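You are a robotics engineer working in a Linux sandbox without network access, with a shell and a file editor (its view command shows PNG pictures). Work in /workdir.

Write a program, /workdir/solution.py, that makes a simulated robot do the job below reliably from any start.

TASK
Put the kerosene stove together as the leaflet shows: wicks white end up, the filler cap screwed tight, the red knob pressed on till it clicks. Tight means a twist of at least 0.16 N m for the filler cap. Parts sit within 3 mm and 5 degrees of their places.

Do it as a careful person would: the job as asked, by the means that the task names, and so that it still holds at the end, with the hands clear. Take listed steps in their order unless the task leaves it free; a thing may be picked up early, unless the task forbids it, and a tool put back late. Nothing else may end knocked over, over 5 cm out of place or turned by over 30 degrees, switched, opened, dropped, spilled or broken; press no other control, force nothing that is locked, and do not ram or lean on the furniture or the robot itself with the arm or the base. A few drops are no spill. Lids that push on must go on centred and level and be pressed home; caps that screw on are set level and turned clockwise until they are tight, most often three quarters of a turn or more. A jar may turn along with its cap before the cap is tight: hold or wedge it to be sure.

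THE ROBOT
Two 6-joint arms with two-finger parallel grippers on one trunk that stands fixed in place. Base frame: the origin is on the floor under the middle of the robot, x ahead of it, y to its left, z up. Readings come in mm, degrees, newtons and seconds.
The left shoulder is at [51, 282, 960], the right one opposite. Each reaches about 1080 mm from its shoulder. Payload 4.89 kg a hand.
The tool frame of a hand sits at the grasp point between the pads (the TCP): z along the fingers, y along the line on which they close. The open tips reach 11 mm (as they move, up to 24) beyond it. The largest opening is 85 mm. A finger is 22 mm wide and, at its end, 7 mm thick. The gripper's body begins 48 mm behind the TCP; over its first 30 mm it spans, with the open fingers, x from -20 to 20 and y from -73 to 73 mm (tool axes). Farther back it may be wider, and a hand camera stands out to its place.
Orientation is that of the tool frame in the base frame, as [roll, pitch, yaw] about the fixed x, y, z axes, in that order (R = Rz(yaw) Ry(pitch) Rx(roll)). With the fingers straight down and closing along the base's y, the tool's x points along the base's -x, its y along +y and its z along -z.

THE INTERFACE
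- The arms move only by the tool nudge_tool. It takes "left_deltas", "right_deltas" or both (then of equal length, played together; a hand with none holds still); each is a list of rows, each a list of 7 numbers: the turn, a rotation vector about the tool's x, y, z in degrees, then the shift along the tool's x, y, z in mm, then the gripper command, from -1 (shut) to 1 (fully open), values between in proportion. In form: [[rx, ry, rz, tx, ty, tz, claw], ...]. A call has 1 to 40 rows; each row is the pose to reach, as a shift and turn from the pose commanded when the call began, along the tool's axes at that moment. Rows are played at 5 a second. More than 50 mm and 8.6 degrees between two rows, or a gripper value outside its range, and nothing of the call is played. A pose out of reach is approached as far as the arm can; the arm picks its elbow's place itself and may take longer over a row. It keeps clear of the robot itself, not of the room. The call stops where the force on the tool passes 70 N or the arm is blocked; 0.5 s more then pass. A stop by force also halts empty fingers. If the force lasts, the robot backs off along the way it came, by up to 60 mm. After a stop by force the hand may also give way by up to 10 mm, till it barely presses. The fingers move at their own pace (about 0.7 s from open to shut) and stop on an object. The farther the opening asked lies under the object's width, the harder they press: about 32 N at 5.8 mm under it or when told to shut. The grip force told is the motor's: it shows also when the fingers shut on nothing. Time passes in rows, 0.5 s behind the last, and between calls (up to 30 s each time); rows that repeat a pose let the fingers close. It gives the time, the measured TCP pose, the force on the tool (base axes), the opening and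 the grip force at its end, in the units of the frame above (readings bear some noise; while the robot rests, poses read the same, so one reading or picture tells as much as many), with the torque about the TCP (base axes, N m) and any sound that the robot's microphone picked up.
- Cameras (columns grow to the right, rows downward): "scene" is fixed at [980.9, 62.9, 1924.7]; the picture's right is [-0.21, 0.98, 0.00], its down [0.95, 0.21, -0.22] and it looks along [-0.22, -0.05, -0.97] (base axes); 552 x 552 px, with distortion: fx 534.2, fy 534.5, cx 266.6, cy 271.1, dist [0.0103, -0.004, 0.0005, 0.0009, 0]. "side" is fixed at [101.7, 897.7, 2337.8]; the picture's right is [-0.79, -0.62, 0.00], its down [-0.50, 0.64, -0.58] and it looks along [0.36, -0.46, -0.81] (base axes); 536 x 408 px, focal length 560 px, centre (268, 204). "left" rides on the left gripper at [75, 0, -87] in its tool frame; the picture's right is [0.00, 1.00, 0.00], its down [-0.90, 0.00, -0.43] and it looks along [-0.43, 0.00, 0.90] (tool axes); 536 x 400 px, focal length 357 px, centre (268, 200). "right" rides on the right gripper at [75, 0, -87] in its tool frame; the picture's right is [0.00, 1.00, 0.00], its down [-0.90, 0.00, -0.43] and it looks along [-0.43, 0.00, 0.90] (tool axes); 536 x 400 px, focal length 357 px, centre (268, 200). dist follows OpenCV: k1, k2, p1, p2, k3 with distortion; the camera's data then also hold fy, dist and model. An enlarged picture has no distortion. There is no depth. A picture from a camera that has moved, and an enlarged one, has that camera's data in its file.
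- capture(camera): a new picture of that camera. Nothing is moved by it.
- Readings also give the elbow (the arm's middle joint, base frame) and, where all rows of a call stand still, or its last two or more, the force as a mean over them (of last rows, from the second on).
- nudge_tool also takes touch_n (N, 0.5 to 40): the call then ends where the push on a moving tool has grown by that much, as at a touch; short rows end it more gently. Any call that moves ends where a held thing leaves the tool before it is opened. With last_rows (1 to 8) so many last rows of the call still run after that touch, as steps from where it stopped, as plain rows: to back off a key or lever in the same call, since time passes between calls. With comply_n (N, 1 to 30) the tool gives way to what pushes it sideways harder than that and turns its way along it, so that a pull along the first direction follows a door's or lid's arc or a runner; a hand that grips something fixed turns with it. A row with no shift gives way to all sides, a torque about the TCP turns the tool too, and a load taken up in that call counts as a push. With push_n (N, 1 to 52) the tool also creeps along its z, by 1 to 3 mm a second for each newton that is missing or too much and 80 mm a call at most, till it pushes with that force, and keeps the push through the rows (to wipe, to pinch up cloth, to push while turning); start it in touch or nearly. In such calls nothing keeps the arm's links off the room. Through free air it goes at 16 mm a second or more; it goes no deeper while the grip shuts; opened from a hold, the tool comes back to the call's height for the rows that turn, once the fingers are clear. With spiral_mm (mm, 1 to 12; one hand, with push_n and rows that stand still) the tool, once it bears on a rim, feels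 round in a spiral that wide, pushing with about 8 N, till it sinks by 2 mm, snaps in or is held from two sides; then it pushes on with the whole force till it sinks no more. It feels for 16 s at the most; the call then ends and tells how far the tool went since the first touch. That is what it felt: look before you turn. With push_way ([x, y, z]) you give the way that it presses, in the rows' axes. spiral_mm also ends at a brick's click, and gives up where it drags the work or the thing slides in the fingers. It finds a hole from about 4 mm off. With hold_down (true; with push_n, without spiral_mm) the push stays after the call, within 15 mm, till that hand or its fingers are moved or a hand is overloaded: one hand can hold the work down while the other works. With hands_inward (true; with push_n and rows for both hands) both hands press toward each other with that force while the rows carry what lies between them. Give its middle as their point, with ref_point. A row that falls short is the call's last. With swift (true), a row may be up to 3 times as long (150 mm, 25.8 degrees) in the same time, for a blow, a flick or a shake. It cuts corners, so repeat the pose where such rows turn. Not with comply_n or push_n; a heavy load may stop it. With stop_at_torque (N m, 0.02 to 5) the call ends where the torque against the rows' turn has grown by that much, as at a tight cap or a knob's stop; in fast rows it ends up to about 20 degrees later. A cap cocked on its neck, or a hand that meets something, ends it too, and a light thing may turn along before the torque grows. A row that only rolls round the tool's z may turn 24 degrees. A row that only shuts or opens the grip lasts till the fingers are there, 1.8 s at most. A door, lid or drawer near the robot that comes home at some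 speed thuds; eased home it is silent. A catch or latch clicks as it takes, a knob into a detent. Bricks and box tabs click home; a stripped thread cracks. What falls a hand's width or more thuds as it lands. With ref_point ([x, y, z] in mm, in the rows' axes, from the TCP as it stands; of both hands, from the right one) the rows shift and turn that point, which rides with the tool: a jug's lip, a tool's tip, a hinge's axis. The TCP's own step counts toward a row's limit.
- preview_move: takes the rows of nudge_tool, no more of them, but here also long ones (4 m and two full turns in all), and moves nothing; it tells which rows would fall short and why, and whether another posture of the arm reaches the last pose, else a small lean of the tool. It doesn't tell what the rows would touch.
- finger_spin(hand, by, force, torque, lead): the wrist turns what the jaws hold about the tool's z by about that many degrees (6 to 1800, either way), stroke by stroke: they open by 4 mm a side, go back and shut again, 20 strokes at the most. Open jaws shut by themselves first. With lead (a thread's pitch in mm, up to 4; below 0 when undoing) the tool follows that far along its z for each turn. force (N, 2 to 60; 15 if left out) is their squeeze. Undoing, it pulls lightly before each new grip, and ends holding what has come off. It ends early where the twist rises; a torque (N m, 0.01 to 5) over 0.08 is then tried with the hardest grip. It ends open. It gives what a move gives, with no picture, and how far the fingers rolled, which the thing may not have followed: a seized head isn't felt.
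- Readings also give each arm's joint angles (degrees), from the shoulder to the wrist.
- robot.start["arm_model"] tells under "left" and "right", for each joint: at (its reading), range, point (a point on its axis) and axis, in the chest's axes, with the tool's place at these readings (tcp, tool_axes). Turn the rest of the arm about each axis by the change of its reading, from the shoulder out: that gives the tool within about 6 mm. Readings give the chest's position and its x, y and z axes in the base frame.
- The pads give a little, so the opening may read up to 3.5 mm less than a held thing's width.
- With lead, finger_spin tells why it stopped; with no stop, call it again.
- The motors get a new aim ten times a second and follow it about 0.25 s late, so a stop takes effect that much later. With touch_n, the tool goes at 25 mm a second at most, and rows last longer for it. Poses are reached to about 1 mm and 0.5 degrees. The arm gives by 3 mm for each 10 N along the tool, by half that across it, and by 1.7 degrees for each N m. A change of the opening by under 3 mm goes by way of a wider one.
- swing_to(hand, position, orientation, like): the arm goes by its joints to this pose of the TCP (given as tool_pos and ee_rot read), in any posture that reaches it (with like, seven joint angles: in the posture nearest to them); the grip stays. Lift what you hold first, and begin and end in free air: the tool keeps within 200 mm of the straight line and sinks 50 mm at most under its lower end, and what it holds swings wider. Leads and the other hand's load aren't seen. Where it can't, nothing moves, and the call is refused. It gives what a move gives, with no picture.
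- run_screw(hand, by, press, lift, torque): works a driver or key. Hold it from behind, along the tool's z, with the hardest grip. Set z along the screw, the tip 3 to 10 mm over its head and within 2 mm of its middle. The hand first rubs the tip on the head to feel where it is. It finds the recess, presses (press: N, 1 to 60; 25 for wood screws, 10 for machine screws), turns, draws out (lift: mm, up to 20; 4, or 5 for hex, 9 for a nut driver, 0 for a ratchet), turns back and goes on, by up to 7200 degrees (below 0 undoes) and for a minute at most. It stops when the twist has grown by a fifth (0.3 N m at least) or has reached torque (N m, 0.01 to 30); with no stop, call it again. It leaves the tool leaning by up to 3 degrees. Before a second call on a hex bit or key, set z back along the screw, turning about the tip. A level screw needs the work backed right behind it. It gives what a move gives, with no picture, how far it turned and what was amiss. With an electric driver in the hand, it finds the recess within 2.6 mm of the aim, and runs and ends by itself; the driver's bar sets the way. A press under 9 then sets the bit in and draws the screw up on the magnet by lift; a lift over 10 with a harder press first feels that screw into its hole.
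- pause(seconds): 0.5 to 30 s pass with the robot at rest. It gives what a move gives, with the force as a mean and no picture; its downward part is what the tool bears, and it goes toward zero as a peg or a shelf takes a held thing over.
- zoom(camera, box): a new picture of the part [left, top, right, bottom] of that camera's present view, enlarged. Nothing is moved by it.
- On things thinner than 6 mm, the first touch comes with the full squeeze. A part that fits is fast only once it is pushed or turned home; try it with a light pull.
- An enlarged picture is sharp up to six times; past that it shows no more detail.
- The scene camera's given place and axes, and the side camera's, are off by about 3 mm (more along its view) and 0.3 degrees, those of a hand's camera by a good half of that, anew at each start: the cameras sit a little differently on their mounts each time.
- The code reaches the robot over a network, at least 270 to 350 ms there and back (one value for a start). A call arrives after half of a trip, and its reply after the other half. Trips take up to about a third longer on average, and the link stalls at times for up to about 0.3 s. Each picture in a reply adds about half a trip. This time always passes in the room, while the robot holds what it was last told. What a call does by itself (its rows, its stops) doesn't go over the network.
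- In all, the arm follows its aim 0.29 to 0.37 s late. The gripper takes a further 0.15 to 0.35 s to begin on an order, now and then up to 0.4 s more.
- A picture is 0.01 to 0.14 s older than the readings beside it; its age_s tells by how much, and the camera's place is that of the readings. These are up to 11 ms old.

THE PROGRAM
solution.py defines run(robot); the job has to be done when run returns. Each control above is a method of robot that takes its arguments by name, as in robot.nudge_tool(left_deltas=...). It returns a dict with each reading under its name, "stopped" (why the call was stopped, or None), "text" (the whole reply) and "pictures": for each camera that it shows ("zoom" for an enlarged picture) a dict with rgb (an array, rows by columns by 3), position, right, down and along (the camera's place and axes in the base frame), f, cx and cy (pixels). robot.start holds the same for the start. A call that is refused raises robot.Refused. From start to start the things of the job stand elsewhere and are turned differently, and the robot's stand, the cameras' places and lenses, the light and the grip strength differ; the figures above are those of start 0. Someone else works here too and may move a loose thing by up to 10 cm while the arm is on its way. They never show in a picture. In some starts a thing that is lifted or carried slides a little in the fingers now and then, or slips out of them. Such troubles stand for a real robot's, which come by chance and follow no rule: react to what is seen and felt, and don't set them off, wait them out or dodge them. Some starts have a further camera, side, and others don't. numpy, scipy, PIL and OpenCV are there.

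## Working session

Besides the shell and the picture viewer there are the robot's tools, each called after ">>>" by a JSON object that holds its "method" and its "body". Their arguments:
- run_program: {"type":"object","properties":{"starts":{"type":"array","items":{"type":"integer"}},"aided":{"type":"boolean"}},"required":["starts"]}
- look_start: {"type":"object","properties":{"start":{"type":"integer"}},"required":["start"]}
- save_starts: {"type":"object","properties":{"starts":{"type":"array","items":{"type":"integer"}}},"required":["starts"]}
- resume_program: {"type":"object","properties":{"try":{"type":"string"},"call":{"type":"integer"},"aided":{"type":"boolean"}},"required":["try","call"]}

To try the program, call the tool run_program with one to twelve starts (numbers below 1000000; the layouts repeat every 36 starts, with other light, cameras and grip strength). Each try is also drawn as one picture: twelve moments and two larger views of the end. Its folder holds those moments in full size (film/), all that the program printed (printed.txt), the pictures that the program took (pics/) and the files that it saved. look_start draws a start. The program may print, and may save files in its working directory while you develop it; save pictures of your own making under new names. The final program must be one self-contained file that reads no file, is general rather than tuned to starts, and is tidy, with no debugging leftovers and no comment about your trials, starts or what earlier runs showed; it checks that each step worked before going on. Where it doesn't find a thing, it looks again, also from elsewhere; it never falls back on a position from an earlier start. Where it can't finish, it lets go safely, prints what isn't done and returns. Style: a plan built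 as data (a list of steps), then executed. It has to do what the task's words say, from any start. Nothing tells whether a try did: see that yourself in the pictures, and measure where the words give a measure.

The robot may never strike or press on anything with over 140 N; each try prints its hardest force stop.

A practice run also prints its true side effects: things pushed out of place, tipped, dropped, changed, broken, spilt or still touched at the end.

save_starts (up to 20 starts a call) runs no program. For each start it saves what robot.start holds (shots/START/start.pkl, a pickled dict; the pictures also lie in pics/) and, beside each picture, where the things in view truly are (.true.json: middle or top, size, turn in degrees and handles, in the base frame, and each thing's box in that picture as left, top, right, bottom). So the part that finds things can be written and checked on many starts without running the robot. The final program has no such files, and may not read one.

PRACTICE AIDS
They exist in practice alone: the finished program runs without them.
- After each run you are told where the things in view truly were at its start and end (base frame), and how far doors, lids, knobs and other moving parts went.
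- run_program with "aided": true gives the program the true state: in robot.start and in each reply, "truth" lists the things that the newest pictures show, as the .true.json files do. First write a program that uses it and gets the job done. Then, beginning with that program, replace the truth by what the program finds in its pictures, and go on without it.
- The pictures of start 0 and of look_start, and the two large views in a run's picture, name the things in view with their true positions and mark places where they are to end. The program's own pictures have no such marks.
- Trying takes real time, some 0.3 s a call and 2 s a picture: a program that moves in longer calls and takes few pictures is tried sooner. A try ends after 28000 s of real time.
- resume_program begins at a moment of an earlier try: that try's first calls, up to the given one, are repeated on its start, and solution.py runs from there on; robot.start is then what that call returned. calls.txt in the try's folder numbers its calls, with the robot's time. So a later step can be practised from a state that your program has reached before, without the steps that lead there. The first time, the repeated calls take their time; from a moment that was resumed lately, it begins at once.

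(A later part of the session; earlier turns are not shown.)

```bash
cd /workdir && cat src/p3_arm.py
```

```text
# ------------------------------------------------------------------------------------- the arms

CAMERA_MOUNT = Pose(np.array([75.0, 0.0, -87.0]),
                    np.array([[0, 1, 0], [-0.9025, 0, -0.4306], [-0.4306, 0, 0.9025]]).T)
PICTURE = np.array([536.0, 400.0])
FOCAL = 357.4
FELL_SHORT = 'it fell short of its aim'


def tool_axes(heading, tilt=0.0):
    """Fingers down but leaning towards the heading, the camera on the side they lean away from."""
    return rotation(heading * UP) @ rotation([0, -tilt, 0]) @ np.diag([-1.0, 1.0, -1.0])


def heading_of(tool):
    return wrap(bearing(tool.R[:, 1]) - 90)


def between(start, goal, share):
    """A tool pose on the way from one to another; the wrist never takes the way round the back."""
    turn = heading_of(goal) - heading_of(start)
    straight = start.towards(Pose(goal.p, rotation(-turn * UP) @ goal.R), share)
    return Pose(straight.p, rotation(share * turn * UP) @ straight.R)


def strides(start, goal, step):
    """How many rows it takes from one tool pose to another, at so many mm a row."""
    return max(np.linalg.norm(goal.p - start.p) / step, np.linalg.norm(rotation_vector(start.R.T @ goal.R)) / 7.5)


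def zoom_box(pixels, size, limit):
    """The part of a picture to enlarge so that it shows these pixels; None if that gains little."""
    low, high = np.clip([pixels.min(0) - 10, pixels.max(0) + 10], 0, size)
    zoom = min(limit, (size / np.maximum(high - low, 1)).min())
    corner = np.clip((low + high - size / zoom) / 2, 0, size - size / zoom)
    return [int(v) for v in (*corner, *(corner + size / zoom))] if zoom > 1.2 else None


def photograph(robot, camera, box=None):
    if box:
        return robot.zoom(camera=camera, box=box)['pictures']['zoom']
    return robot.capture(camera=camera)['pictures'][camera]


def tip_reach(gap):
    """How far the finger tips stand out beyond the tool's grasp point."""
    return float(np.interp(gap, [30, 56, 85], [24, 20, 11]))


def hand_bodies(gap):
    """The hand as convex bodies in its own frame: two pads, two links, the palm, then the rest."""
    half, tip = gap / 2, tip_reach(gap)
    pad = [(half, tip), (half + 7, tip), (half + 7, tip - 6), (half + 14, tip - 13),
           (half + 14, tip - 39), (half, tip - 39)]
    link = [(half + 3, tip - 39), (half + 14, tip - 36), (half + 30, tip - 46),
            (max(63, half + 31), -68), (35, -80), (8, -60)]

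    def box(y, low, high):
        return [(-y, low), (y, low), (y, high), (-y, high)]

    sections = [(np.multiply(shape, (side, 1)), (-width, width))
                for shape, width in ((pad, 11), (link, 19)) for side in (1, -1)]
    sections += [(box(30, -80, -48), (-20, 20)), (box(38, -300, -78), (-38, 38)),
                 (box(16, -120, -80), (66, 101)), (box(12, -126, -100), (38, 66)),
                 (box(20, -124, -82), (-54, -28))]
    return [np.array([[(x, y, z) for y, z in shape] for x in xs], float) for shape, xs in sections]


@lru_cache(maxsize=None)
def hand_points(gap):
    """Points on the hand's surface: those of the pads, and all the others."""
    clouds = []
    for near, far in hand_bodies(gap):
        rim = np.vstack([np.linspace(a, b, int(np.linalg.norm(b - a) / 9) + 1, False)
                         for a, b in zip(near, np.roll(near, 1, 0))])
        depth = far[0] - near[0]
        clouds.append(np.vstack([rim + share * depth for share in np.linspace(0, 1, 4)]))
    return np.vstack(clouds[:2]), np.vstack(clouds[2:])


class Arm:
    """One arm: where it is, where it was told to be, and what it holds."""

    def __init__(self, robot, name):
        self.robot, self.name, self.side = robot, name, 1 if name == 'left' else -1
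        self.base, self.side_room = np.array([60.0, 420.0 * self.side, 960.0]), SIDE_ROOM
        self.read(robot.start)
        self.aim, self.gap = self.pose, min(self.opening, 85.0)
        self.biases, self.bias = [], np.zeros(3)
        self.mount_error, self.calibrated = Pose(ORIGIN), False
        self.load, self.reply = None, None

    def read(self, reply):
        angles = reply[f'{self.name}_ee_rot']
        self.pose = Pose(np.array(reply[f'{self.name}_tool_pos'], float),
                         Rotation.from_euler('xyz', angles, degrees=True).as_matrix())
        self.force = np.array(reply[f'{self.name}_force'], float)
        self.opening = float(reply[f'{self.name}_finger_gap'])
        return reply

    def wrist(self, tool):
        """For a tool pose: the heading of the arm's plane, and where the two wrist joints lie."""
        outer = tool([0, 0, -242])
        offset = np.degrees(np.arcsin(min(134 / flat(outer - self.base), 1)))
        heading = bearing(outer - self.base) + self.side * offset
        return heading, outer - 100 * unit(np.cross(tool.R[:, 2], polar(1.0, heading + 90))), outer

    def spare(self, tool):
        """How much of its reach the arm has left with that tool pose."""
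        heading, inner, _ = self.wrist(tool)
        return 817 - np.hypot((inner - self.base) @ polar(1.0, heading), inner[2] - self.base[2])

    def twist(self, tool):
        """How far the last joint is turned from its middle with that tool pose."""
        heading, inner, outer = self.wrist(tool)
        joint = np.degrees(np.arccos(np.clip(unit(inner - outer) @ tool.R[:, 0], -1, 1)))
        return max(joint, abs(heading_of(tool) - heading))

    def wrist_points(self, tool):
        """Points on the underside of the wrist."""
        heading, inner, outer = self.wrist(tool)
        underside = np.vstack([circle(15, -55)[::5], circle(50, -30)[::4]])
        joints = (outer, *(inner + polar(out * self.side, heading + 90) for out in (0, 75, 150)))
        return np.vstack([joint + underside for joint in joints])

    def overhang(self, tool):
        """How far hand and wrist stand out beyond the room to their side with that tool pose."""
        points = np.vstack([tool(hand_points(85)[1][::7]), self.wrist_points(tool)])
        return (self.side * points[:, 1]).max() - self.side_room

    def drawn_in(self, tool):
        return tool.shifted([0, -self.side * max(self.overhang(tool), 0), 0])

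    def raised(self, tool, level):
        """The tool pose lifted to that level, or as near to it as the arm reaches."""
        lifts = np.linspace(max(level - tool.p[2], 0), 0, 16)
        return tool.shifted(next((z for z in lifts if self.spare(tool.shifted(z * UP)) > 5), 0) * UP)

    def move(self, *poses, gap=None, step=35.0, rest=1, **guards):
        """Goes through the poses in straight lines. Tells why it stopped early, if it did."""
        self.gap = self.gap if gap is None else gap
        path, setbacks = [self.aim], 0
        for pose in poses:
            start = path[-1]
            count = int(np.ceil(strides(start, pose, step)))
            path += [start.towards(pose, (k + 1) / count) for k in range(count)]
        path = path[1:] + [path[-1]] * max(rest, len(path) == 1)
        while path:
            stopped = self.play(path[:40], guards)
            if not stopped:
                path = path[40:]
            elif setbacks < 2 and ('left the tool' in stopped or stopped == FELL_SHORT):
                # Word of a slip may come a call late, and a hand that fell short may yet get there.
                path, setbacks = path[np.argmin([strides(self.aim, pose, step) for pose in path]):], setbacks + 1
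            else:
                return stopped
        return None

    def play(self, path, guards):
        steps = [self.aim.inverse() @ pose for pose in path]
        rows = [[*map(float, rotation_vector(step.R)), *map(float, step.p), self.gap / 42.5 - 1]
                for step in steps]
        self.reply = self.read(self.robot.nudge_tool(**{f'{self.name}_deltas': rows}, **guards))
        travelled, stopped = np.linalg.norm(path[-1].p - self.aim.p), self.reply['stopped']
        if not stopped and 'push_n' not in guards and flat(self.pose.p - path[-1].p) > 8:
            stopped, self.aim = FELL_SHORT, self.pose
        elif stopped and list(guards) == ['touch_n'] and 'left the tool' not in stopped:
            way = path[-1].p - self.aim.p
            share = np.clip((self.pose.p - self.aim.p) @ way / max(way @ way, 1e-6), 0, 1)
            self.aim = self.aim.towards(path[-1], share)
        elif stopped or 'push_n' in guards:
            self.aim = self.pose
        elif travelled > 20 and np.linalg.norm(self.force) < 1.8:
            self.aim = path[-1].towards(self.pose, 0.3)
        else:
            self.aim = path[-1]
        if self.load and self.opening < 0.5 * self.load.kind.grip.width:
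            thing = self.release()
            thing.lost = True
            raise Trouble(f'the {thing.kind.name} slipped out of the fingers')
        return stopped

    def release(self):
        """Notes that the load is no longer in the hand."""
        thing, self.load = self.load, None
        thing.note(thing.pose, None)
        return thing

    def go(self, *poses, **options):
        """Moves where nothing is expected to be in the way."""
        stopped = self.move(*poses, **options)
        if stopped:
            raise Trouble(f'the {self.name} hand was stopped on its way: {stopped}')

    def rise(self, by, **options):
        return self.move(self.aim.shifted(by * UP), **options)

    def spin(self, by, **options):
        """Turns what is held along a thread. Tells how far, and whether the torque asked for was reached."""
        lead = 1.5 if by > 0 else -1.5
        self.reply = self.read(self.robot.finger_spin(hand=self.name, by=by, force=20, lead=lead, **options))
        self.aim, self.gap = self.pose, self.opening
        rolled = re.search(r'rolled: (-?[\d.]+)', self.reply['text'])
        return float(rolled[1]) if rolled else by, 'torque asked' in self.reply['text']

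    def hears(self, *sounds):
        return any(sound in self.reply['text'] for sound in sounds)

    def correct(self, target):
        """Moves by as much as the tool is off the target, whatever its load makes it sag."""
        turn = target.R @ self.pose.R.T
        self.go(Pose(self.aim.p + target.p - self.pose.p, turn @ self.aim.R), step=8)

    def look(self, points=None):
        """A picture from the hand's camera, enlarged to these points if any are given."""
        box = None
        if points is not None:
            local = (self.pose @ CAMERA_MOUNT).inverse()(points)
            box = zoom_box(PICTURE / 2 + FOCAL * local[:, :2] / np.maximum(local[:, 2:], 30), PICTURE, 4)
        view = View(photograph(self.robot, self.name, box), self)
        if not self.calibrated:
            self.biases.append(view.told.p - self.pose(CAMERA_MOUNT.p))
            self.bias = np.mean(self.biases, 0)
        self.pose = view.told.shifted(-self.bias) @ CAMERA_MOUNT.inverse()
        view.hide(self.bodies()[:5])
        return view

    def bodies(self):
        return [self.pose(body.reshape(-1, 3)) for body in hand_bodies(self.opening)]

    def viewpoint(self, point, distance, offset, tilt):
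        """The tool pose that faces the camera to a point, as nearly from that side and lean as it can."""
        options = []
        for turn in range(-80, 81, 5):
            for lean in range(tilt, 51, 5):
                axes = tool_axes(bearing(point - self.base) + turn, lean)
                tool = Pose(point - axes @ CAMERA_MOUNT([0, 0, distance]), axes)
                lack = max(15 - self.spare(tool), 0) + max(self.overhang(tool), 0)
                options.append((10 * lack + abs(turn - offset) + 1.2 * (lean - tilt), tool))
        return min(options, key=lambda option: option[0])[1]

    def parking(self):
        return Pose(np.array([400.0, 330.0 * self.side, 1040.0]), tool_axes(0))


# ------------------------------------------------------------------------------ planning a grasp

def holds(thing, tilts):
    """Tool poses, in the part's frame, that hold it. A part that is upside down is held by its foot."""
    kind, grip = thing.kind, thing.kind.grip
    end = kind.reversed(Pose(ORIGIN)) if thing.pose.lean > 135 else Pose(ORIGIN)
    for tilt in tilts:
        sine, cosine = np.sin(np.radians(abs(tilt))), np.cos(np.radians(tilt))
        ahead, height = grip.ahead, max(grip.tips, grip.floor + 1 + 11 * sine)
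        if grip.aside:
            # A wall is pinched only so deep that the links behind the pads pass over its rim.
            depth = min(kind.height - height, 42 * cosine - 20 * sine - 3)
            if depth < 3:
                continue
            ahead, height = (depth + 11 * sine) * sine / cosine / 2, kind.height - depth
        elif lies(thing.pose):
            # The corners of the pads stay above what it lies on.
            ahead = min(8, 0.8 * kind.radius - 11 * cosine)
        elif height > grip.tips:
            # A low part is gripped near the lower corner of the pads.
            ahead = max(ahead, 11 * sine * cosine)
        axes = tool_axes(0, tilt)
        for aside in {grip.aside, -grip.aside}:
            tips = np.array([ahead if tilt >= 0 else -ahead, aside, height])
            yield tilt, end @ Pose(tips - tip_reach(grip.width) * axes[:, 2], axes)


def lies(pose):
    return pose.lean > 70


def way_off(pose, tool):
    """The direction in which the fingers come off a part in that pose."""
    axis = pose.R[:, 2] if pose.R[:, 2] @ tool.R[:, 2] < 0.3 else -pose.R[:, 2]
    return unit(UP + axis) if axis[2] < 0.94 else UP


def equals(kind, pose):
    """The poses of a part that differ only by a turn that does not matter to a grip or a seat."""
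    first = bearing(pose.R[2]) if pose.lean > 10 and not kind.symmetry else 0
    return [pose @ standing(ORIGIN, first + yaw) for yaw in range(0, 360, 90 if kind is RING else 10)]


class Clutter:
    """What the hand has to keep clear of."""

    def __init__(self, things):
        self.solids = [(thing, thing.pose, solid, solid.summit(thing.pose))
                       for thing in things for solid in thing.kind.solids]

    def crowding(self, arm, tool, gap, target):
        """A cost for all that the hand comes near to. Only the pads may be at the target or graze a thing."""
        pads, others = (tool(points) for points in hand_points(gap))
        others = np.vstack([others, arm.wrist_points(tool)])
        rooms = [(3 * (others[:, 2].min() - TABLE), 0), (-arm.overhang(tool), 0)]
        for thing, pose, solid, top in self.solids:
            for points, least in [(others, 0), (pads, -4)][:1 if thing is target else 2]:
                points = points[points[:, 2] < top + 4]
                if len(points):
                    rooms.append((solid.clearance(pose.inverse()(points)).min(), least))
        rooms, least = np.array(rooms).T
        return (1.5 * np.maximum(10 - rooms, 0) + 40 * (rooms < 1) + 200 * (rooms < least)).sum()

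    def headroom(self, points, margin):
        """How far these points have to rise to pass over everything within the margin."""
        needs = [TABLE + 12 - points[:, 2].min()]
        for _, pose, solid, top in self.solids:
            low = points[points[:, 2] < top + 150]
            over = low[solid.beside(low, pose) < margin]
            if len(over):
                needs.append(top + 14 - over[:, 2].min())
        return max(needs)

    def best_tool(self, arm, frames, hold, gap, target, lift):
        """Of these equal poses of a part, the one that the arm holds best: (cost, tool pose)."""
        options = []
        for tool in (frame @ hold for frame in frames):
            if tool.lean > 118 and abs(heading_of(tool)) < 165:
                spare = min(arm.spare(tool.shifted(by)) for by in (ORIGIN, lift * UP, -40 * tool.R[:, 2]))
                twist = arm.twist(tool)
                if spare > 3 and twist < 150:
                    strain = 0.08 * twist + 0.3 * max(twist - 60, 0) + 0.4 * max(25 - spare, 0)
                    options.append((strain + 300 * max(abs(tool.R[2, 1]) - 0.09, 0), tool))
        best = (np.inf, None)
        for cost, tool in sorted(options, key=lambda option: option[0]):
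            if cost < best[0]:
                best = min(best, (cost + self.crowding(arm, tool, gap, target), tool), key=lambda o: o[0])
        return best
```

```bash
cd /workdir && cat src/p4_bench.py
```

```text
# ------------------------------------------------------------------------- knowing what is where

class Bench:
    """The arms and the things on the table: getting about among them, and seeing where they are."""
    LOOSE = (TANK, SHIELD, RING, WICK_BLOCK, POST_BLOCK, KNOB, CAP, SPREADER, OUTER, INNER)
    STORES = {WICK_BLOCK: (WICK, WICK_STORE), POST_BLOCK: (POST, POST_STORE)}

    def __init__(self, robot):
        self.robot = robot
        self.arms = [Arm(robot, 'left'), Arm(robot, 'right')]
        self.whole_scene = View(robot.start['pictures']['scene'])
        self.edge, self.scene_error, self.doubted = None, np.zeros(3), set()
        self.things = [Thing(kind) for kind in self.LOOSE]
        self.tank = self.things[0]
        for block in self.things[:]:
            kind, places = self.STORES.get(block.kind, (None, []))
            self.things += [Thing(kind, standing(place), block) for place in places]

    def other(self, arm):
        return self.arms[arm is self.arms[0]]

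    def nearest_arm(self, point):
        return min(self.arms, key=lambda arm: flat(point - arm.base))

    def placed(self, but=None):
        """The things whose place is known and that are not in a hand."""
        return [thing for thing in self.things if thing.known
                and not any(each.held or each is but for each in filter(None, (thing, thing.on)))]

    def fitted(self):
        return {thing.kind for thing in self.things if thing.on is self.tank}

    def seat_pose(self, seat):
        return self.tank.pose @ standing(seat.place)

    # -- getting about

    def travel(self, arm, goal, gap=None):
        """Goes up and across until it is over the goal, high over all that stands near the way."""
        other, start, gap = self.other(arm), arm.aim, gap or arm.gap
        count = 2 + int(max(strides(start, goal, 30), abs(heading_of(goal) - heading_of(start)) / 7))
        way = [start, *(arm.drawn_in(between(start, goal, share)) for share in np.linspace(0, 1, count)[1:])]
        hand = line(ORIGIN, -240 * UP, 3)
        room = cdist(np.vstack([pose(hand) for pose in way[count // 2:]])[:, :2], other.pose(hand)[:, :2]).min()
        if not other.load and (room < 175 or arm.side * (goal.p[1] - other.pose.p[1]) < 100):
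            self.park(other)
        points = np.vstack(hand_points(round(arm.opening if arm.load else max(gap, arm.gap))))
        if arm.load:
            points = np.vstack([points, arm.load.place(arm.load.kind.points())])
        clutter = Clutter(self.placed())
        level = max(pose.p[2] + clutter.headroom(pose(points), 120) for pose in way)
        if any(thing.lost for thing in self.things):
            level = max(level, TABLE + 280)
        way = [arm.raised(pose, level) for pose in way]
        if any(clutter.headroom(pose(points), 6) > 11 for pose in way[2:-2]):
            raise Trouble(f'the {arm.name} hand does not reach high enough')
        if way[0].p[2] > start.p[2] + 2:
            arm.go(way[0], step=30, rest=0)
        arm.go(*way[1:], gap=gap, step=32 if arm.load else 48)

    def descend(self, arm, goal):
        """Comes down slowly, ready to stop at a touch."""
        if np.linalg.norm(goal.p - arm.aim.p) > 1:
            arm.go(goal, step=5, touch_n=4)

    def park(self, arm):
        if flat(arm.aim.p - arm.parking().p) > 20:
            self.travel(arm, arm.parking())

    def clear_hands(self):
        for arm in self.arms:
            self.park(arm)

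    def watch(self, arm):
        """Takes the idle hand to where its camera sees the stove from the side, clear of the other."""
        other = self.other(arm)
        busy = np.vstack([other.pose(np.vstack(hand_points(round(other.opening)))), other.wrist_points(other.pose)])
        busy = np.vstack([busy + z * UP for z in (0, -60, -120)])
        for distance in range(450, 800, 50):
            axes = tool_axes(-60 * arm.side, 33)
            goal = Pose(self.tank.pose.p + 150 * UP - axes @ CAMERA_MOUNT([0, 0, distance]), axes)
            if cdist(busy, goal(hand_points(85)[0])).min() > 50:
                break
        if np.linalg.norm(arm.aim.p - goal.p) > 25:
            self.travel(arm, goal, gap=85)
        self.confirm(self.tank, [self.look(arm, self.tank.points())])

    # -- taking pictures

    def look(self, arm, points=None):
        view = arm.look(points)
        view.hide(self.other(arm).bodies())
        return view

    def look_down(self, points, offset=0, tilt=-15):
        """A picture of these points, taken from high up by the nearer hand."""
        middle = points.mean(0)
        arm = self.nearest_arm(middle)
        self.travel(arm, arm.viewpoint(middle, 380, offset, tilt), gap=85)
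        return self.look(arm, points)

    def look_from_afar(self, points=None):
        """A picture from the fixed camera, enlarged to these points if any are given."""
        self.clear_hands()
        box = None if points is None else zoom_box(self.whole_scene.project(points), self.whole_scene.size, 6)
        view = View(photograph(self.robot, 'scene', box))
        view.told = view.told.shifted(-self.scene_error)
        return view

    # -- measuring

    def match(self, thing, views):
        others = [other for other in self.things
                  if other.known and other is not thing and flat(other.pose.p - thing.pose.p) < 400]
        return Match(thing.kind, views, others)

    def measure(self, thing, views, needed=0.45):
        """Notes where exactly a thing is. Tells whether it was seen."""
        match, pose = self.match(thing, views), thing.pose
        if thing.held:
            pose = match.fit_free(pose, thing.on.pose([0, 0, 15]))
        elif thing.on is self.tank:
            pose = match.fit_free(pose, pose.p)
        elif thing.on:
            pose = match.fit_stored(pose)
        elif thing.stands:
            pose = match.best(*(match.fit_standing(on_table(pose), reach) for reach in (1.5, 12)))
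            if thing is self.tank and not views[0].arm and INNER not in self.fitted():
                pose = match.fit_turn(pose)
            if views[0].arm and match.hollow_foot(thing.kind.reversed(pose)) > 0.15:
                pose = thing.kind.reversed(pose)
        elif len(views) == 1:
            pose = match.fit_across(pose)
        else:
            return self.make_out(thing, pose, views)
        seen = match.support(pose) > needed
        if seen:
            thing.note(pose, thing.on)
        return seen

    def make_out(self, thing, pose, views):
        """Notes how a thing lies, near that pose and either way round. Tells whether it was seen."""
        def sunk(fit):
            return fit(kind.points())[:, 2].min() < TABLE - 4

        kind = thing.kind
        match = Match(kind, views, [other for other in self.placed(but=thing) if flat(other.pose.p - pose.p) < 400])
        starts = [pose, match.fit_lying(pose)] if kind in RODS and pose.lean > 55 else [pose]
        fits = [match.right_way_round(start) for start in starts]
        while len(fits) < 5 and max(map(match.support, fits)) < 0.75:
            fits.append(match.right_way_round(match.roam(fits[:1] + fits[-1:])))
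        pose = max(fits, key=lambda fit: match.likelihood(fit) - sunk(fit))
        covered = match.extent(pose) < 0.55 * Match(kind, views).extent(pose)
        if sunk(pose) or covered or match.support(pose) < 0.6 or (kind in RODS and match.rod_colour(pose) < 0.3):
            return False
        thing.on, thing.place, thing.lost = None, pose, False
        return True

    def confirm(self, thing, views):
        if not self.measure(thing, views):
            thing.lost = not thing.held
            raise Trouble(f'the {thing.kind.name} is not where it was expected')

    def check_neighbours(self, target, view):
        """Makes sure that nothing near the target has been moved, as far as the picture shows."""
        for thing in self.placed(but=target.on or target):
            if thing.stands and thing not in self.doubted and thing.room(target.pose.p) < 220:
                match = self.match(thing, [view])
                if match.extent(thing.pose) > 30 and match.support(match.fit_standing(thing.pose, 9)) < 0.35:
                    self.doubted.add(thing)
                    raise Trouble(f'the {thing.kind.name} seems to have been moved')

    def calibrate(self, arm):
        """Finds how the hand's camera sits on its mount, from several views of the tank."""
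        first, matches, poses = not any(each.calibrated for each in self.arms), [], []
        self.park(self.other(arm))
        for height, *stand in ((100, 300, 0, 0), (100, 215, -50, 0), (100, 195, 0, 25), (100, 215, 50, 0),
                               (150, 450, -60 * arm.side - bearing(self.tank.pose.p - arm.base), 33)):
            self.travel(arm, arm.viewpoint(self.tank.pose.p + height * UP, *stand), gap=85)
            match = self.match(self.tank, [self.look(arm, self.tank.pose(circle(124, 100)))])
            guess, reach = (on_table(poses[0]), 12) if poses else (self.tank.pose, 27)
            # Until the camera is calibrated, the table may seem higher or lower than it is.
            pose = match.best(*(match.fit_standing(guess.shifted(z * UP), reach) for z in (0, -4, 4, -8, 8)))
            poses.append(match.refine(pose, (3, 3, 3, 0.5, 0.5, 2), pose.p + 100 * UP))
            matches.append(match)
            if match.support(poses[-1]) < 0.5:
                self.tank.lost = True
                raise Trouble('the tank is not where it was expected')
        start, amounts = on_table(poses[0]), np.zeros(9)

        def apply(x):
            arm.mount_error = Pose(3 * x[:3], rotation(0.3 * x[3:6]))
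            return moved(start, np.array([*(10 * x[6:8]), 0, 0, 0, 2 * x[8]]), start.p)

        for reach in (1.0, 0.8, 0.6):
            sightings = [seen for match, pose in zip(matches, poses) for seen in match.sightings(pose, reach)]
            amounts = least_squares(lambda x: np.append(Match.misses(apply(x), sightings), 0.7 * x),
                                    amounts, loss='soft_l1' if reach == 1 else 'cauchy', f_scale=0.4).x
            poses = [apply(amounts)] * len(matches)
        if min(match.support(poses[0]) for match in matches) < 0.6:
            arm.mount_error = Pose(ORIGIN)
            raise Trouble('the views of the tank do not agree')
        arm.calibrated = True
        if first:
            self.scene_error = self.tank.pose.p - poses[0].p
            for thing in self.placed():
                if thing.on is None:
                    thing.place = thing.place.shifted(-self.scene_error)
        self.tank.place = poses[0]

    def calibrate_cameras(self):
        for arm in self.arms:
            if not arm.calibrated:
                self.calibrate(arm)

    # -- finding

    def is_at(self, thing, on, place, look):
        """Tells whether the views that look gives show a thing at that place, and notes it if so."""
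        before = thing.on, thing.place
        thing.on, thing.place, thing.lost = on, place, False
        if not self.measure(thing, look(thing.points()), needed=0.55):
            thing.on, thing.place, thing.lost = *before, True
        return not thing.lost

    def survey(self):
        """Checks in the fixed camera all that should stand on the table, and seeks what is missing."""
        def look(points):
            return [self.look_from_afar(np.vstack([points - 15, points + 15]))]

        survey = Survey(self.look_from_afar())
        self.edge = survey.edge
        loose = [thing for thing in self.things if thing.kind in self.LOOSE and (thing.lost or thing.stands)]
        for thing in loose:
            if not thing.lost:
                self.is_at(thing, None, thing.place, look)
        for thing in loose:
            others = [other for other in self.placed() if other.on is None]
            for pose in survey.guesses(thing.kind, others) if thing.lost else ():
                if self.is_at(thing, None, self.as_before(thing, pose), look):
                    break
        for thing in self.things:
            if thing.lost:
                self.seek(thing)
            for arm in self.arms:
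                arm.side_room = max(arm.side_room, arm.side * thing.middle[1] + WALL_GAP)

    def as_before(self, thing, pose):
        """A pose found from afar, turned as the thing was before where its looks do not tell."""
        if thing.place is None:
            return pose
        if thing is self.tank:
            return standing(pose.p, thing.place.yaw)
        if thing.kind.symmetry == 180 and abs(wrap(pose.yaw - thing.place.yaw)) > 90:
            return pose @ standing(ORIGIN, 180)
        return pose

    def close_views(self, thing, points):
        """Pictures of these points of a thing from the sides on which the other things cover them least."""
        def covered(stand):
            eye = self.nearest_arm(middle).viewpoint(middle, 380, *stand)(CAMERA_MOUNT.p)
            return round(np.any([other.covers(eye, points, 0) for other in self.placed(but=thing)], 0).mean(), 1)

        middle, count = points.mean(0), 3 if all(arm.calibrated for arm in self.arms) else 1
        stands = sorted([(0, -15), (-45, 10), (45, 10), (-75, -10), (75, -10), (-80, 20), (80, 20)], key=covered)
        return [self.look_down(np.vstack([points - 25, points + 25]), *stand) for stand in stands[:count]]

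    def seek(self, thing):
        """Finds a lost thing: where it came from, on its seat, or else however and wherever it lies."""
        def unaware(points):
            thing.lost = True
            views = self.close_views(thing, points)
            thing.lost = False
            return views

        near = thing.pose.p if thing.place else np.array([self.edge + 250, 0, TABLE])
        places = [thing.source] if thing.source else []
        if thing.place and (thing.on or thing.stands):
            places.append((thing.on, thing.place))
        if thing.seat and flat(self.seat_pose(thing.seat).p - near) < 60:
            places.append((self.tank, standing(thing.seat.place)))
        if any(self.is_at(thing, on, place, unaware) for on, place in places):
            return
        tiles = [np.array([x, y, TABLE])
                 for x in np.arange(self.edge + 55, 1200, TILE) for y in np.arange(-600, 601, TILE)]
        tiles.sort(key=lambda tile: flat(tile - near))
        rounds = [(self.look_from_afar, tiles[:9]), (self.look_down, tiles[:9]), (self.look_from_afar, tiles[9:25]),
                  (self.look_from_afar, tiles[25:]), (self.look_down, tiles[9:25])]
        for look, some in rounds:
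            leads = sorted((self.lead(thing, look, tile) for tile in some), key=lambda lead: -lead[0])
            if any(score > 0.3 and self.follow(thing, pose, eye) for score, pose, eye in leads[:3]):
                return
        raise Missing(f'the {thing.kind.name} is not found')

    def lead(self, thing, look, tile):
        """What looks most like a thing in this tile of the table: its score, its pose and the eye."""
        kind, reach = thing.kind, TILE / 2 + thing.kind.size
        view = look(tile + np.vstack([circle(1.3 * reach, z) for z in (0, 90)]))
        match, eye, step = Match(kind, [view]), view.camera.p, np.clip(np.degrees(3 / kind.size), 3, 15)
        alike, fits = [other for other in self.placed() if abs(other.kind.radius - kind.radius) < 2.5], []
        for place in (tile, tile + 75 * UP):
            motions = lattice(x=(TILE / 2 + 4, 2), y=(TILE / 2 + 4, 2))
            for other in alike:
                motions = motions[~other.covers(eye, eye + 1.5 * (place + motions[:, :3] - eye), 3)]
            poses = [standing(place, yaw) for yaw in np.arange(0, kind.symmetry or 1, step)]
            if not kind.symmetry:
                poses += [kind.lying(place, heading) for heading in np.arange(0, 360, step)]
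            fits += [match.search([pose], motions, place, 1.2) for pose in poses]
        fits.sort(key=lambda pose: -match.merit(pose, 1.2))
        near = lattice(x=(2, 1), y=(2, 1), rz=(step / 2, step / 4))
        fits = [match.search([pose], near, pose(kind.middle), 1.2) for pose in fits[:12]]
        scores = [match.merit(pose, 1.2) + (kind in RODS and max(match.rod_colour(pose), 0)) for pose in fits]
        return max(scores), fits[np.argmax(scores)], eye

    def follow(self, thing, pose, eye):
        """Tells whether a lead, which may be off along the ray from its eye, is the thing itself."""
        kind, middle = thing.kind, pose(thing.kind.middle)
        ray = (middle - eye) / (middle - eye)[2]
        poses = [pose.shifted(z * ray) for z in np.arange(0, 130, 15.0) + TABLE - pose(kind.points())[:, 2].min()]
        views = self.close_views(thing, np.vstack([each(kind.points()) for each in (poses[0], poses[-1])]))
        pitches = (0, -20, 20, -40, 40, -60, 60) if lies(pose) else (0,)
        poses = [kind.turned(each, rotation(pitch * pose.R[:, 1])) for each in poses for pitch in pitches]
        return self.make_out(thing, Match(kind, views).roam(poses), views)
```

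```bash
cd /workdir && sed -n 1,290p src/p5_job.py
```

```text
# -------------------------------------------------------------------------------------- the job

@dataclass(frozen=True, eq=False)
class Seat:
    """Where a part belongs on the tank."""
    kind: Kind
    place: np.ndarray           # of its foot, in the tank's frame
    entry: float                # how much higher its foot meets the seat's edge
    fasten: Callable            # brings it home from there, and tells whether it got there


class Job(Bench):
    TRIES = 12

    def attempt(self, step):
        """Does a step; after each trouble it looks at the table anew and goes on from there."""
        self.doubted.clear()
        for tries in range(self.TRIES):
            try:
                if tries:
                    self.empty_hands()
                    self.survey()
                    self.bring_tank()
                step.action(self, *step.arguments)
                return True
            except (Trouble, Missing, self.robot.Refused) as trouble:
                print(f'{step.title}: {trouble}')
                if isinstance(trouble, Missing):
                    break
        return False

    def empty_hands(self):
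        """Puts what is held back where it came from, or else on a free place."""
        for arm in self.arms:
            if arm.load is self.tank:
                self.set_down(arm)
            elif arm.load:
                try:
                    self.put(arm, *arm.load.source)
                except Trouble:
                    if arm.load:
                        self.lay_down(arm)

    def give_up(self):
        for action in (self.empty_hands, self.clear_hands):
            try:
                action()
            except (Trouble, self.robot.Refused) as trouble:
                print(f'letting go: {trouble}')

    # -- taking things up and putting them down

    def plan_grasp(self, thing, goal, tilts, lift, arms=None):
        """The arm, tool pose and tilt that suit both a thing's place and its goal, or None."""
        kind, grip, best = thing.kind, thing.kind.grip, (np.inf, None)
        clutter, at_goal = Clutter(self.placed()), Clutter(self.placed(but=thing))
        for arm in arms or self.arms:
            for tilt, hold in holds(thing, tilts):
                cost, frames = 0.3 * abs(tilt) + 0.02 * flat(thing.pose.p - arm.base), equals(kind, thing.pose)
                if cost > best[0]:
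                    break
                if kind in RODS and lies(thing.pose):
                    # Both fingers have to be equally high, or one meets the table first.
                    frames = frames[::len(frames) // 2]
                if kind is TANK:
                    carry = goal @ thing.pose.inverse()
                    frames = [frame for frame in frames
                              if clutter.best_tool(arm, [carry @ frame], hold, grip.release, thing, lift)[1]]
                else:
                    above = max(thing.pose.p[2] + lift - goal.p[2], 0)
                    cost += at_goal.best_tool(arm, equals(kind, goal), hold, grip.release, thing, above)[0]
                more, tool = clutter.best_tool(arm, frames, hold, grip.approach, thing, min(lift, 130))
                if cost + more < best[0]:
                    best = cost + more, (arm, tool, tilt)
        return best[1] if best[0] < 130 else None

    def grasp(self, thing, goal, tilts, lift):
        """Looks at a thing from above and from close by, then grips it. Gives the arm that holds it."""
        kind, grip = thing.kind, thing.kind.grip
        if thing.astray:
            self.confirm(thing, self.close_views(thing, thing.points()))
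        plan = self.plan_grasp(thing, goal, tilts, lift)
        if plan is None:
            raise Trouble(f'there is no way to grip the {kind.name}')
        (arm, tool, tilt), axis = plan, thing.pose.R[:, 2]
        if not arm.calibrated:
            self.calibrate(arm)
        hover = (max(kind.height - grip.tips, 0) + 22) * way_off(thing.pose, tool)
        self.travel(arm, tool.shifted(hover), gap=grip.approach)
        for _ in range(2):
            low = arm.aim.p[2] < tool.p[2] + hover[2] + 10
            view = self.look(arm)
            for each in filter(None, (thing.on, thing)) if low else [thing.on or thing]:
                if self.match(each, [view]).extent(each.pose) > 20 or (low and each is thing):
                    self.confirm(each, [view])
            if thing.pose.R[:, 2] @ axis < 0:
                raise Trouble(f'the {kind.name} is upside down')
            self.check_neighbours(thing, view)
            tool = (self.plan_grasp(thing, goal, [tilt], lift, [arm]) or plan)[1]
            if abs(heading_of(tool) - heading_of(arm.aim)) > 12 or flat(tool.p + hover - arm.aim.p) > 15:
                self.travel(arm, tool.shifted(hover))
            self.descend(arm, tool.shifted(hover))
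            if low:
                break
        stopped = arm.move(tool.shifted(hover - 12 * unit(hover)), tool, step=5, touch_n=4)
        if stopped and np.linalg.norm(arm.pose.p - tool.p) > 4:
            arm.go(tool.shifted(hover), step=12)
            raise Trouble(f'the fingers met something above the {kind.name}')
        if kind in RODS and lies(thing.pose) and (stopped or arm.rise(-6, step=1, rest=0, touch_n=2)):
            arm.rise(arm.force[2] / 3)
        seen = arm.pose.inverse() @ thing.pose
        arm.move(gap=0, rest=2)
        if not -2 < arm.opening - grip.width < 3 + 0.05 * abs(tilt):
            arm.move(gap=grip.approach, rest=2)
            arm.go(tool.shifted(hover), step=12)
            raise Trouble(f'the fingers did not close on the {kind.name}')
        pinch = (tool.inverse() @ thing.pose).p[1]
        arm.load, thing.source = thing, (thing.on, thing.place)
        thing.on, thing.place = arm, Pose(np.array([seen.p[0], pinch, seen.p[2]]), seen.R)
        return arm

    def draw_out(self, arm):
        """Lifts what was just gripped clear of the hole that it may stand in."""
        if arm.rise(32, step=6, rest=0, touch_n=12):
            thing = arm.load
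            arm.rise(arm.force[2] * 0.4)
            self.let_go(arm, *thing.source)
            raise Trouble(f'the {thing.kind.name} is stuck')

    def tool_for(self, arm, pose, lift):
        """The best tool pose that has the held part in that pose."""
        thing = arm.load
        tool = Clutter(self.placed()).best_tool(arm, equals(thing.kind, pose), thing.place.inverse(),
                                                thing.kind.grip.release, thing, lift)[1]
        if tool is None:
            raise Trouble(f'the place for the {thing.kind.name} is out of reach')
        return tool

    def height_over(self, arm, pose):
        return arm.load.pose.p[2] - pose.p[2]

    def lower(self, arm, pose, force=3.0):
        """Down until the held part bears on something. Tells how high over that pose it is then."""
        if not arm.rise(-self.height_over(arm, pose) - 9, step=1.5, rest=0, touch_n=force):
            raise Trouble(f'the {arm.load.kind.name} meets nothing to stand on')
        return self.height_over(arm, pose)

    def enter(self, arm, pose, rest=2.5):
        """Lowers the held part into or onto its fit, feeling round for it if it stands on the rim."""
        if any(self.lower(arm, pose, 4) < rest for _ in range(2)):
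            return True
        arm.move(rest=3, push_n=8, spiral_mm=4, push_way=[float(v) for v in arm.aim.R.T @ -UP])
        return self.lower(arm, pose, 4) < 9

    def let_go(self, arm, on, place):
        """Opens the fingers and draws them off the thing, which is now at that place."""
        thing = arm.release()
        thing.on, thing.place, grip = on, place, thing.kind.grip
        arm.move(gap=grip.release, rest=2)
        arm.go(arm.aim.shifted((thing.kind.height - grip.tips + 25) * way_off(thing.pose, arm.aim)), step=12)

    def set_down(self, arm):
        """Sets the held thing on the table under it, just as it hangs in the hand."""
        thing = arm.load
        arm.rise(TABLE - thing.points()[:, 2].min() - 12, step=3, rest=0, touch_n=3)
        self.let_go(arm, None, on_table(thing.pose) if thing.pose.lean < 10 else thing.pose)

    def lay_down(self, arm):
        """Leaves the held thing on a free place within easy reach, to be looked for there."""
        thing = arm.load
        foot = np.array([*thing.middle[:2], thing.points()[:, 2].min() - 25])
        tools = [arm.aim.shifted(place - foot) for place in self.free_places(thing)[::3]]
        tool = max(tools, key=lambda tool: min(arm.spare(tool), 50) - 0.1 * flat(tool.p - arm.aim.p))
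        self.travel(arm, tool)
        self.descend(arm, tool)
        self.set_down(arm)
        thing.lost = True

    def put(self, arm, on, place):
        """Carries the held part to a place and leaves it there."""
        thing, pose = arm.load, on.pose @ place if on else place
        tool = self.tool_for(arm, pose, 10).shifted(28 * UP)
        goal = tool @ thing.place
        self.travel(arm, tool)
        if thing.kind.size > 20:
            self.measure(thing, [self.look(arm, thing.points())], needed=0.7)
        self.descend(arm, goal @ thing.place.inverse())
        if on and thing.kind in RODS:
            self.enter(arm, pose)
        else:
            self.lower(arm, pose)
        self.let_go(arm, on, place)

    def free_places(self, thing):
        """The places for a thing that leave room for the fingers; if it stands, those it can be slid to."""
        radius, start = thing.kind.size, on_table(thing.pose).p
        places = start + lattice(x=(200, 8), y=(200, 8))[:, :3] * (1 if thing.stands else 2)
        free = places[:, 0] > min(self.edge + radius + 8, start[0] - 1 if thing.stands else np.inf)
        free &= np.abs(places[:, 1]) < max(abs(start[1]) + 1, 480 - radius)
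        ways = start + np.linspace(0, 1, 12)[:, None, None] * (places - start)
        for other in self.placed(but=thing):
            if other.on is None and thing.stands:
                now = other.room(start) - 1
                free &= other.room(places) > min(radius + 32, now)
                free &= (other.room(ways) > min(radius + 12, now)).all(0)
            elif other.on is None:
                free &= other.room(places) > radius + 20
        if not free.any():
            raise Trouble(f'there is no free place for the {thing.kind.name}')
        return places[free]

    def better_places(self, thing):
        """A few free places for a part that are roomy and easy to reach, the best first."""
        places, base = self.free_places(thing), self.nearest_arm(thing.pose.p).base
        room = np.min([other.room(places) for other in self.placed(but=thing) if other.on is None], 0)
        cost = (np.maximum(flat(places - base), 880) + 0.3 * flat(places - thing.pose.p)
                - np.minimum(room - thing.kind.size, 70))
        return places[np.argsort(cost)[:200:40]]

    def rearrange(self, thing):
        """Takes a part that is too far, too crowded or lies too awkwardly for its grip to a better place."""
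        kind = thing.kind
        for place in self.better_places(thing):
            goals = [standing(place, thing.pose.yaw)] if kind not in RODS or thing.stands else []
            if not thing.stands and not kind.symmetry:
                goals += [kind.lying(place, heading) for heading in (150, -150, 120, -120, 90, -90)]
            for goal in goals:
                lift = 10 if thing.stands else 60
                if self.plan_grasp(thing, goal, ALL_TILTS, lift):
                    arm = self.grasp(thing, goal, ALL_TILTS, lift)
                    arm.go(arm.aim.shifted(10 * UP), step=6, rest=0)
                    self.put(arm, None, goal)
                    return
        if kind in (OUTER, SHIELD) and thing.stands:
            self.haul(thing)
        elif kind in RODS and lies(thing.pose):
            self.drag(thing)
        else:
            raise Trouble(f'there is no way to grip the {kind.name}')

    def strokes_needed(self, thing, stroke):
        """How many such strokes it takes to get a rod to where it can be gripped."""
        for count in range(1, 7):
            later = Thing(thing.kind, thing.pose.shifted(count * stroke))
            room = min(other.room(later.points()).min() for other in self.placed(but=thing) if other.on is None)
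            if room < -8 or later.middle[0] < self.edge + 25:
                break
            if self.plan_grasp(later, later.pose, ALL_TILTS, 60):
                return count
        return np.inf

    def drag(self, thing):
        """Draws a rod that lies too near something a little way along its length, under the shut finger tips."""
        kind, arm, clutter, options = thing.kind, self.nearest_arm(thing.middle), Clutter(self.placed()), []
        for way in (polar(length, bearing(thing.pose.R[:, 2])) for length in (30, -30)):
            spot, strokes = thing.middle + kind.size / 3 * unit(way), self.strokes_needed(thing, way)
            frames = [standing(spot + kind.radius * UP, heading) for heading in range(0, 360, 10)]
            for tilt, offset in ((0, 0), (0, 5), (0, -5), (8, -5), (-8, 5), (14, -5), (-14, 5)):
                hold = Pose(ORIGIN, tool_axes(0, tilt)) @ Pose(-np.array([offset, 0, tip_reach(0)]))
                cost, tool = clutter.best_tool(arm, frames, hold, 0, thing, 40)
                if tool and strokes < np.inf and cost + clutter.crowding(arm, tool.shifted(way), 0, thing) < 200:
                    options.append((cost + abs(tilt) + 200 * strokes, tool, way))
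        if not options:
            raise Trouble(f'there is no way to get at the {kind.name}')
        _, tool, way = min(options, key=lambda option: option[0])
        self.travel(arm, tool @ Pose(-30 * UP), gap=1)
        self.descend(arm, tool @ Pose(-30 * UP))
        arm.move(tool @ Pose(4 * UP), step=2, touch_n=2)
        arm.move(arm.aim.shifted(way), step=4, push_n=3)
        arm.go(arm.aim @ Pose(-40 * UP), step=10)
        thing.place = thing.place.shifted(way)
        self.confirm(thing, self.close_views(thing, thing.points()))

    def haul(self, thing):
        """Fetches a far tube by its near wall. The hand leans across it, so it swings up as the fingers shut."""
        def out_of_reach(goal):
            return Clutter(self.placed()).best_tool(arm, equals(kind, goal), pinch, gap, thing, 10)[0] > 130

        kind, arm, gap = thing.kind, self.nearest_arm(thing.pose.p), 56
        clutter, options = Clutter(self.placed()), []
        for _, pinch in holds(thing, [0]):
            rim, side = np.array([0, pinch.p[1], kind.height]), np.sign(pinch.p[1])
            for lean, turn in product((25, 35, 45, 52), range(-40, 41, 10)):
                frame = standing(thing.pose.p, bearing(thing.pose.p - arm.base) + 90 * side + turn)
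                tool = frame @ moved(pinch, np.array([0, 0, 0, -side * lean, 0, 0]), rim)
                if arm.spare(tool.shifted(40 * UP)) > 3:
                    options.append((lean + clutter.crowding(arm, tool, gap, thing), tool, pinch))
        cost, tool, pinch = min(options, key=lambda option: option[0], default=(np.inf, None, None))
```

```bash
cd /workdir && sed -n 291,530p src/p5_job.py
```

```text
        if cost > 130:
            raise Trouble(f'the {kind.name} is out of reach')
        self.travel(arm, tool.shifted(40 * UP), gap=gap)
        planned = thing.pose.p
        self.confirm(thing, [self.look(arm)])
        self.descend(arm, tool.shifted(thing.pose.p - planned))
        arm.move(gap=0, rest=2)
        arm.load, thing.on, thing.place = thing, arm, pinch.inverse()
        thing.source = None, min(map(standing, self.better_places(thing)), key=out_of_reach)
        self.put(arm, *thing.source)

    def bring_tank(self):
        """Moves and turns the tank, if need be, so that both hands reach it well."""
        def strain(places):
            return sum(np.maximum(flat(places - arm.base) - 865, 0) ** 2 for arm in self.arms) ** 0.5

        def neck_reach(pose):
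            return min(flat(pose(NECK) - arm.base) for arm in self.arms)

        if not any(arm.calibrated for arm in self.arms):
            self.calibrate(self.nearest_arm(self.tank.pose.p))
        for slides in range(0 if WICK in self.fitted() else 10):
            pose, places = self.tank.pose, self.free_places(self.tank)
            distances = flat(places - pose.p)
            cost = strain(places) + 0.1 * distances
            place = places[cost.argmin()]
            if strain(pose.p) - strain(place) < 20 or strain(pose.p) < 35:
                place = pose.p
            turn = next((turn for turn in sorted(range(-170, 180, 10), key=abs) if CAP in self.fitted()
                         or neck_reach(standing(place, pose.yaw + turn)) < 880 + 2 * slides), 0)
            if turn == 0 and place is pose.p:
                return
            if turn and flat(place - pose.p) < 30:
                # The fingers can turn it only while it slides.
                place = places[(cost + 10 * np.maximum(50 - distances, 0)).argmin()]
            goals = [standing(place, pose.yaw + np.clip(turn, -most, most)) for most in (40, 20, 0)]
            self.slide_tank(next((goal for goal in goals if self.plan_grasp(self.tank, goal, TANK.grip.tilts, 10)),
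                                 goals[-1]))

    def slide_tank(self, goal):
        """Slides the tank to another place, taking some of its weight off the table. It may lag in its turn."""
        arm = self.grasp(self.tank, goal, TANK.grip.tilts, 10)
        end, turn = goal @ self.tank.pose.inverse() @ arm.aim, wrap(goal.yaw - self.tank.pose.yaw)
        arm.go(arm.aim.shifted(5.5 * UP), step=3)
        arm.go(end.shifted(5.5 * UP), step=8, rest=2)
        arm.go(end, step=3)
        self.let_go(arm, None, goal)
        view = self.look(arm)
        lags = np.arange(min(-turn, 0) - 8, max(-turn, 0) + 9, 8)
        self.tank.place = self.match(self.tank, [view]).fit_standing(goal, 12, lags)
        self.confirm(self.tank, [view])

    # -- fitting a part

    def hover_heights(self, seat):
        """The heights over its seat at which a held part is lined up."""
        if seat.kind in (OUTER, SHIELD):
            inside = self.seat_pose(seat)(np.vstack([circle(r, 0) for r in (1, 25, seat.kind.radius - 5)]))
            return [Clutter(self.placed()).headroom(inside, 2), seat.entry + 9]
        return [seat.entry + 12]

    def pick(self, seat):
        """Takes up a part for this seat. Gives the arm that holds it."""
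        kind, goal = seat.kind, self.seat_pose(seat)
        free = [thing for thing in self.things if thing.kind is kind and thing.seat in (None, seat)]
        # One that fell on the tank is in the way; any other is easier to grip when the rest are gone.
        stock = [thing for thing in free if self.tank.room(thing.middle) < 0] or free
        stock.sort(key=lambda thing: (thing.on is None, thing.pose.p[0] + 0.3 * abs(thing.pose.p[1])))
        level = goal.p[2] + max(self.hover_heights(seat)[0], 50)
        for _ in range(6):
            for thing in stock:
                if self.plan_grasp(thing, goal, kind.grip.tilts, level - thing.pose.p[2]):
                    arm = self.grasp(thing, goal, kind.grip.tilts, level - thing.pose.p[2])
                    for each in free:
                        each.seat = seat if each is thing else None
                    self.draw_out(arm)
                    return arm
            self.rearrange(stock[0])
        raise Trouble(f'there is no way to grip the {kind.name}')

    def both_views(self, arm, thing):
        """Pictures of a part and its seat from the working hand and from the side, agreeing on the tank."""
        seat = thing.seat
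        points = np.vstack([thing.points(), self.seat_pose(seat)(circle(32, seat.entry))])
        own, side = (self.match(self.tank, [self.look(each, points)]) for each in (arm, self.other(arm)))
        tank = own.refine(self.tank.pose, (1, 1, 0, 0, 0, 0.2), self.tank.pose.p, (1.5, 0.8))
        if own.support(tank) > 0.5:
            self.tank.place = tank
        elif own.extent(tank) > 60:
            self.confirm(self.tank, own.views + side.views)
        seen = side.refine(self.tank.pose, (1, 1, 0.5, 0, 0, 0), self.tank.pose.p, (1.5, 0.8))
        if side.support(seen) > 0.5:
            side.views[0].told = side.views[0].told.shifted(self.tank.pose.p - seen.p)
        return own.views + side.views

    def tool_over(self, arm, height):
        """The tool pose near the present one that has the held part upright and that high over its seat."""
        thing = arm.load
        frames, hold = equals(thing.kind, self.seat_pose(thing.seat)), thing.place.inverse()
        if thing.kind.symmetry:
            tool = min((frame @ hold for frame in frames), key=lambda tool: -np.trace(tool.R.T @ arm.pose.R))
        else:
            tool = standing(frames[0].p, thing.pose.yaw) @ hold
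        return tool.shifted(height * UP)

    def align(self, arm, height):
        """Brings the held part, as the cameras see it, straight over its seat."""
        thing, seat = arm.load, arm.load.seat

        def askew():
            part, goal = thing.pose, self.seat_pose(seat)
            twist = abs(wrap(4 * (part.yaw - goal.yaw))) / 2 if seat.kind.symmetry else 0
            return max(flat(part.p - goal.p), 0.6 * part.lean, twist)

        for _ in range(4):
            self.confirm(thing, self.both_views(arm, thing))
            error = askew()
            for _ in range(3):
                if askew() > (0.55 if height < seat.entry + 20 else 1.5):
                    arm.correct(self.tool_over(arm, height))
            if error < 3:
                return
        raise Trouble(f'the {thing.kind.name} does not stay still in the hand')

    def rest_on(self, arm, pose):
        return any(self.lower(arm, pose, force) < 2 for force in (3, 2))

    def click_on(self, arm, pose):
        """Presses the knob down its spindle until it snaps. If no snap is heard, a light pull tells."""
        self.lower(arm, pose)
        for _ in range(12):
            if arm.hears('snap', 'click'):
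                return True
            if arm.force[2] > 15:
                break
            arm.rise(-2.5, step=2.5, rest=1)
        for _ in range(24):
            if self.height_over(arm, pose) > 1.5:
                break
            if arm.force[2] < -3.5:
                return True
            arm.rise(1.0, step=1.0, rest=2)
        return False

    def screw_on(self, arm, pose):
        """Sets the cap on its neck and turns it until it is tight. A cap that binds early is undone."""
        if not self.enter(arm, pose, 9):
            return False
        turned, tight = 0.0, False
        while not tight and turned < 2800:
            rolled, tight = arm.spin(720, torque=0.25)
            turned += rolled if tight else 720
        if tight and turned >= 270:
            return True
        if tight:
            arm.spin(-turned - 120)
        arm.move(gap=0, rest=2)
        return False

    def mount(self, arm):
        """Carries the held part to its seat, brings it home there and lets it go."""
        seat = arm.load.seat
        heights = self.hover_heights(seat)
        self.travel(arm, self.tool_for(arm, self.seat_pose(seat), heights[0]).shifted(heights[0] * UP))
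        self.watch(self.other(arm))
        for height in heights:
            self.descend(arm, self.tool_over(arm, height))
            self.align(arm, height)
        for _ in range(4):
            if seat.fasten(self, arm, self.seat_pose(seat)):
                self.let_go(arm, self.tank, standing(seat.place))
                return
            arm.rise(heights[-1] - self.height_over(arm, self.seat_pose(seat)), step=4)
            self.align(arm, heights[-1])
        raise Trouble(f'the {seat.kind.name} does not go onto its seat')

    def sits(self, arm, thing):
        """Whether a part is seen to sit in its place."""
        if not self.measure(thing, self.both_views(arm, thing)):
            return False
        off = np.linalg.norm(thing.place(thing.kind.middle) - thing.kind.middle - thing.seat.place)
        return off < 3 and np.radians(thing.pose.lean) * thing.kind.size < 2.5

    def fit(self, seat):
        """Takes a part, sets it on its seat, and checks that it sits there."""
        for thing in self.things:
            if thing.seat is seat and flat(thing.pose.p - self.seat_pose(seat).p) < 5 and thing.pose.lean < 10:
                arm = self.nearest_arm(thing.pose.p)
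                thing.note(thing.pose, self.tank)
                self.travel(arm, arm.viewpoint(thing.pose.p, 170 + seat.kind.height, 0, 10), gap=85)
                self.watch(self.other(arm))
                if self.sits(arm, thing):
                    return
        arm = self.pick(seat)
        thing = arm.load
        self.mount(arm)
        if not self.sits(arm, thing):
            raise Trouble(f'the {seat.kind.name} does not sit right')


@dataclass(frozen=True)
class Step:
    title: str
    action: Callable
    arguments: tuple = ()


def fitting(title, *seat):
    return Step(title, Job.fit, (Seat(*seat),))


PLAN = [
    Step('find the parts', Job.survey),
    Step('bring the tank within reach', Job.bring_tank),
    Step('calibrate the hand cameras', Job.calibrate_cameras),
    fitting('press the red knob on', KNOB, SPINDLE + 81.2 * UP, 12.3, Job.click_on),
    fitting('screw the filler cap on', CAP, NECK + 79.0 * UP, 10.3, Job.screw_on),
    Step('bring the tank within reach', Job.bring_tank),
    *(fitting(f'put wick {k + 1} in', WICK, hole + 85 * UP, 15.3, Job.enter) for k, hole in enumerate(WICK_HOLES)),
    fitting('set the inner chimney on', INNER, 100.3 * UP, 7.7, Job.rest_on),
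    fitting('set the flame spreader on', SPREADER, 167.3 * UP, 8.0, Job.rest_on),
    fitting('set the outer chimney on', OUTER, 85.0 * UP, 15.3, Job.rest_on),
    fitting('set the heat shield on', SHIELD, 75.3 * UP, 10.0, Job.rest_on),
    *(fitting(f'put post {k + 1} in', POST, socket + 75.3 * UP, 30.0, Job.enter) for k, socket in enumerate(SOCKETS)),
    fitting('lay the pan support on', RING, 211.0 * UP, 10.0, Job.rest_on),
    Step('take the hands away', Job.clear_hands),
]


def run(robot):
    job = Job(robot)
    for index, step in enumerate(PLAN):
        if not job.attempt(step):
            job.give_up()
            print('Not done: ' + '; '.join(rest.title for rest in PLAN[index:]))
            return
    print('The stove is put together.')
```

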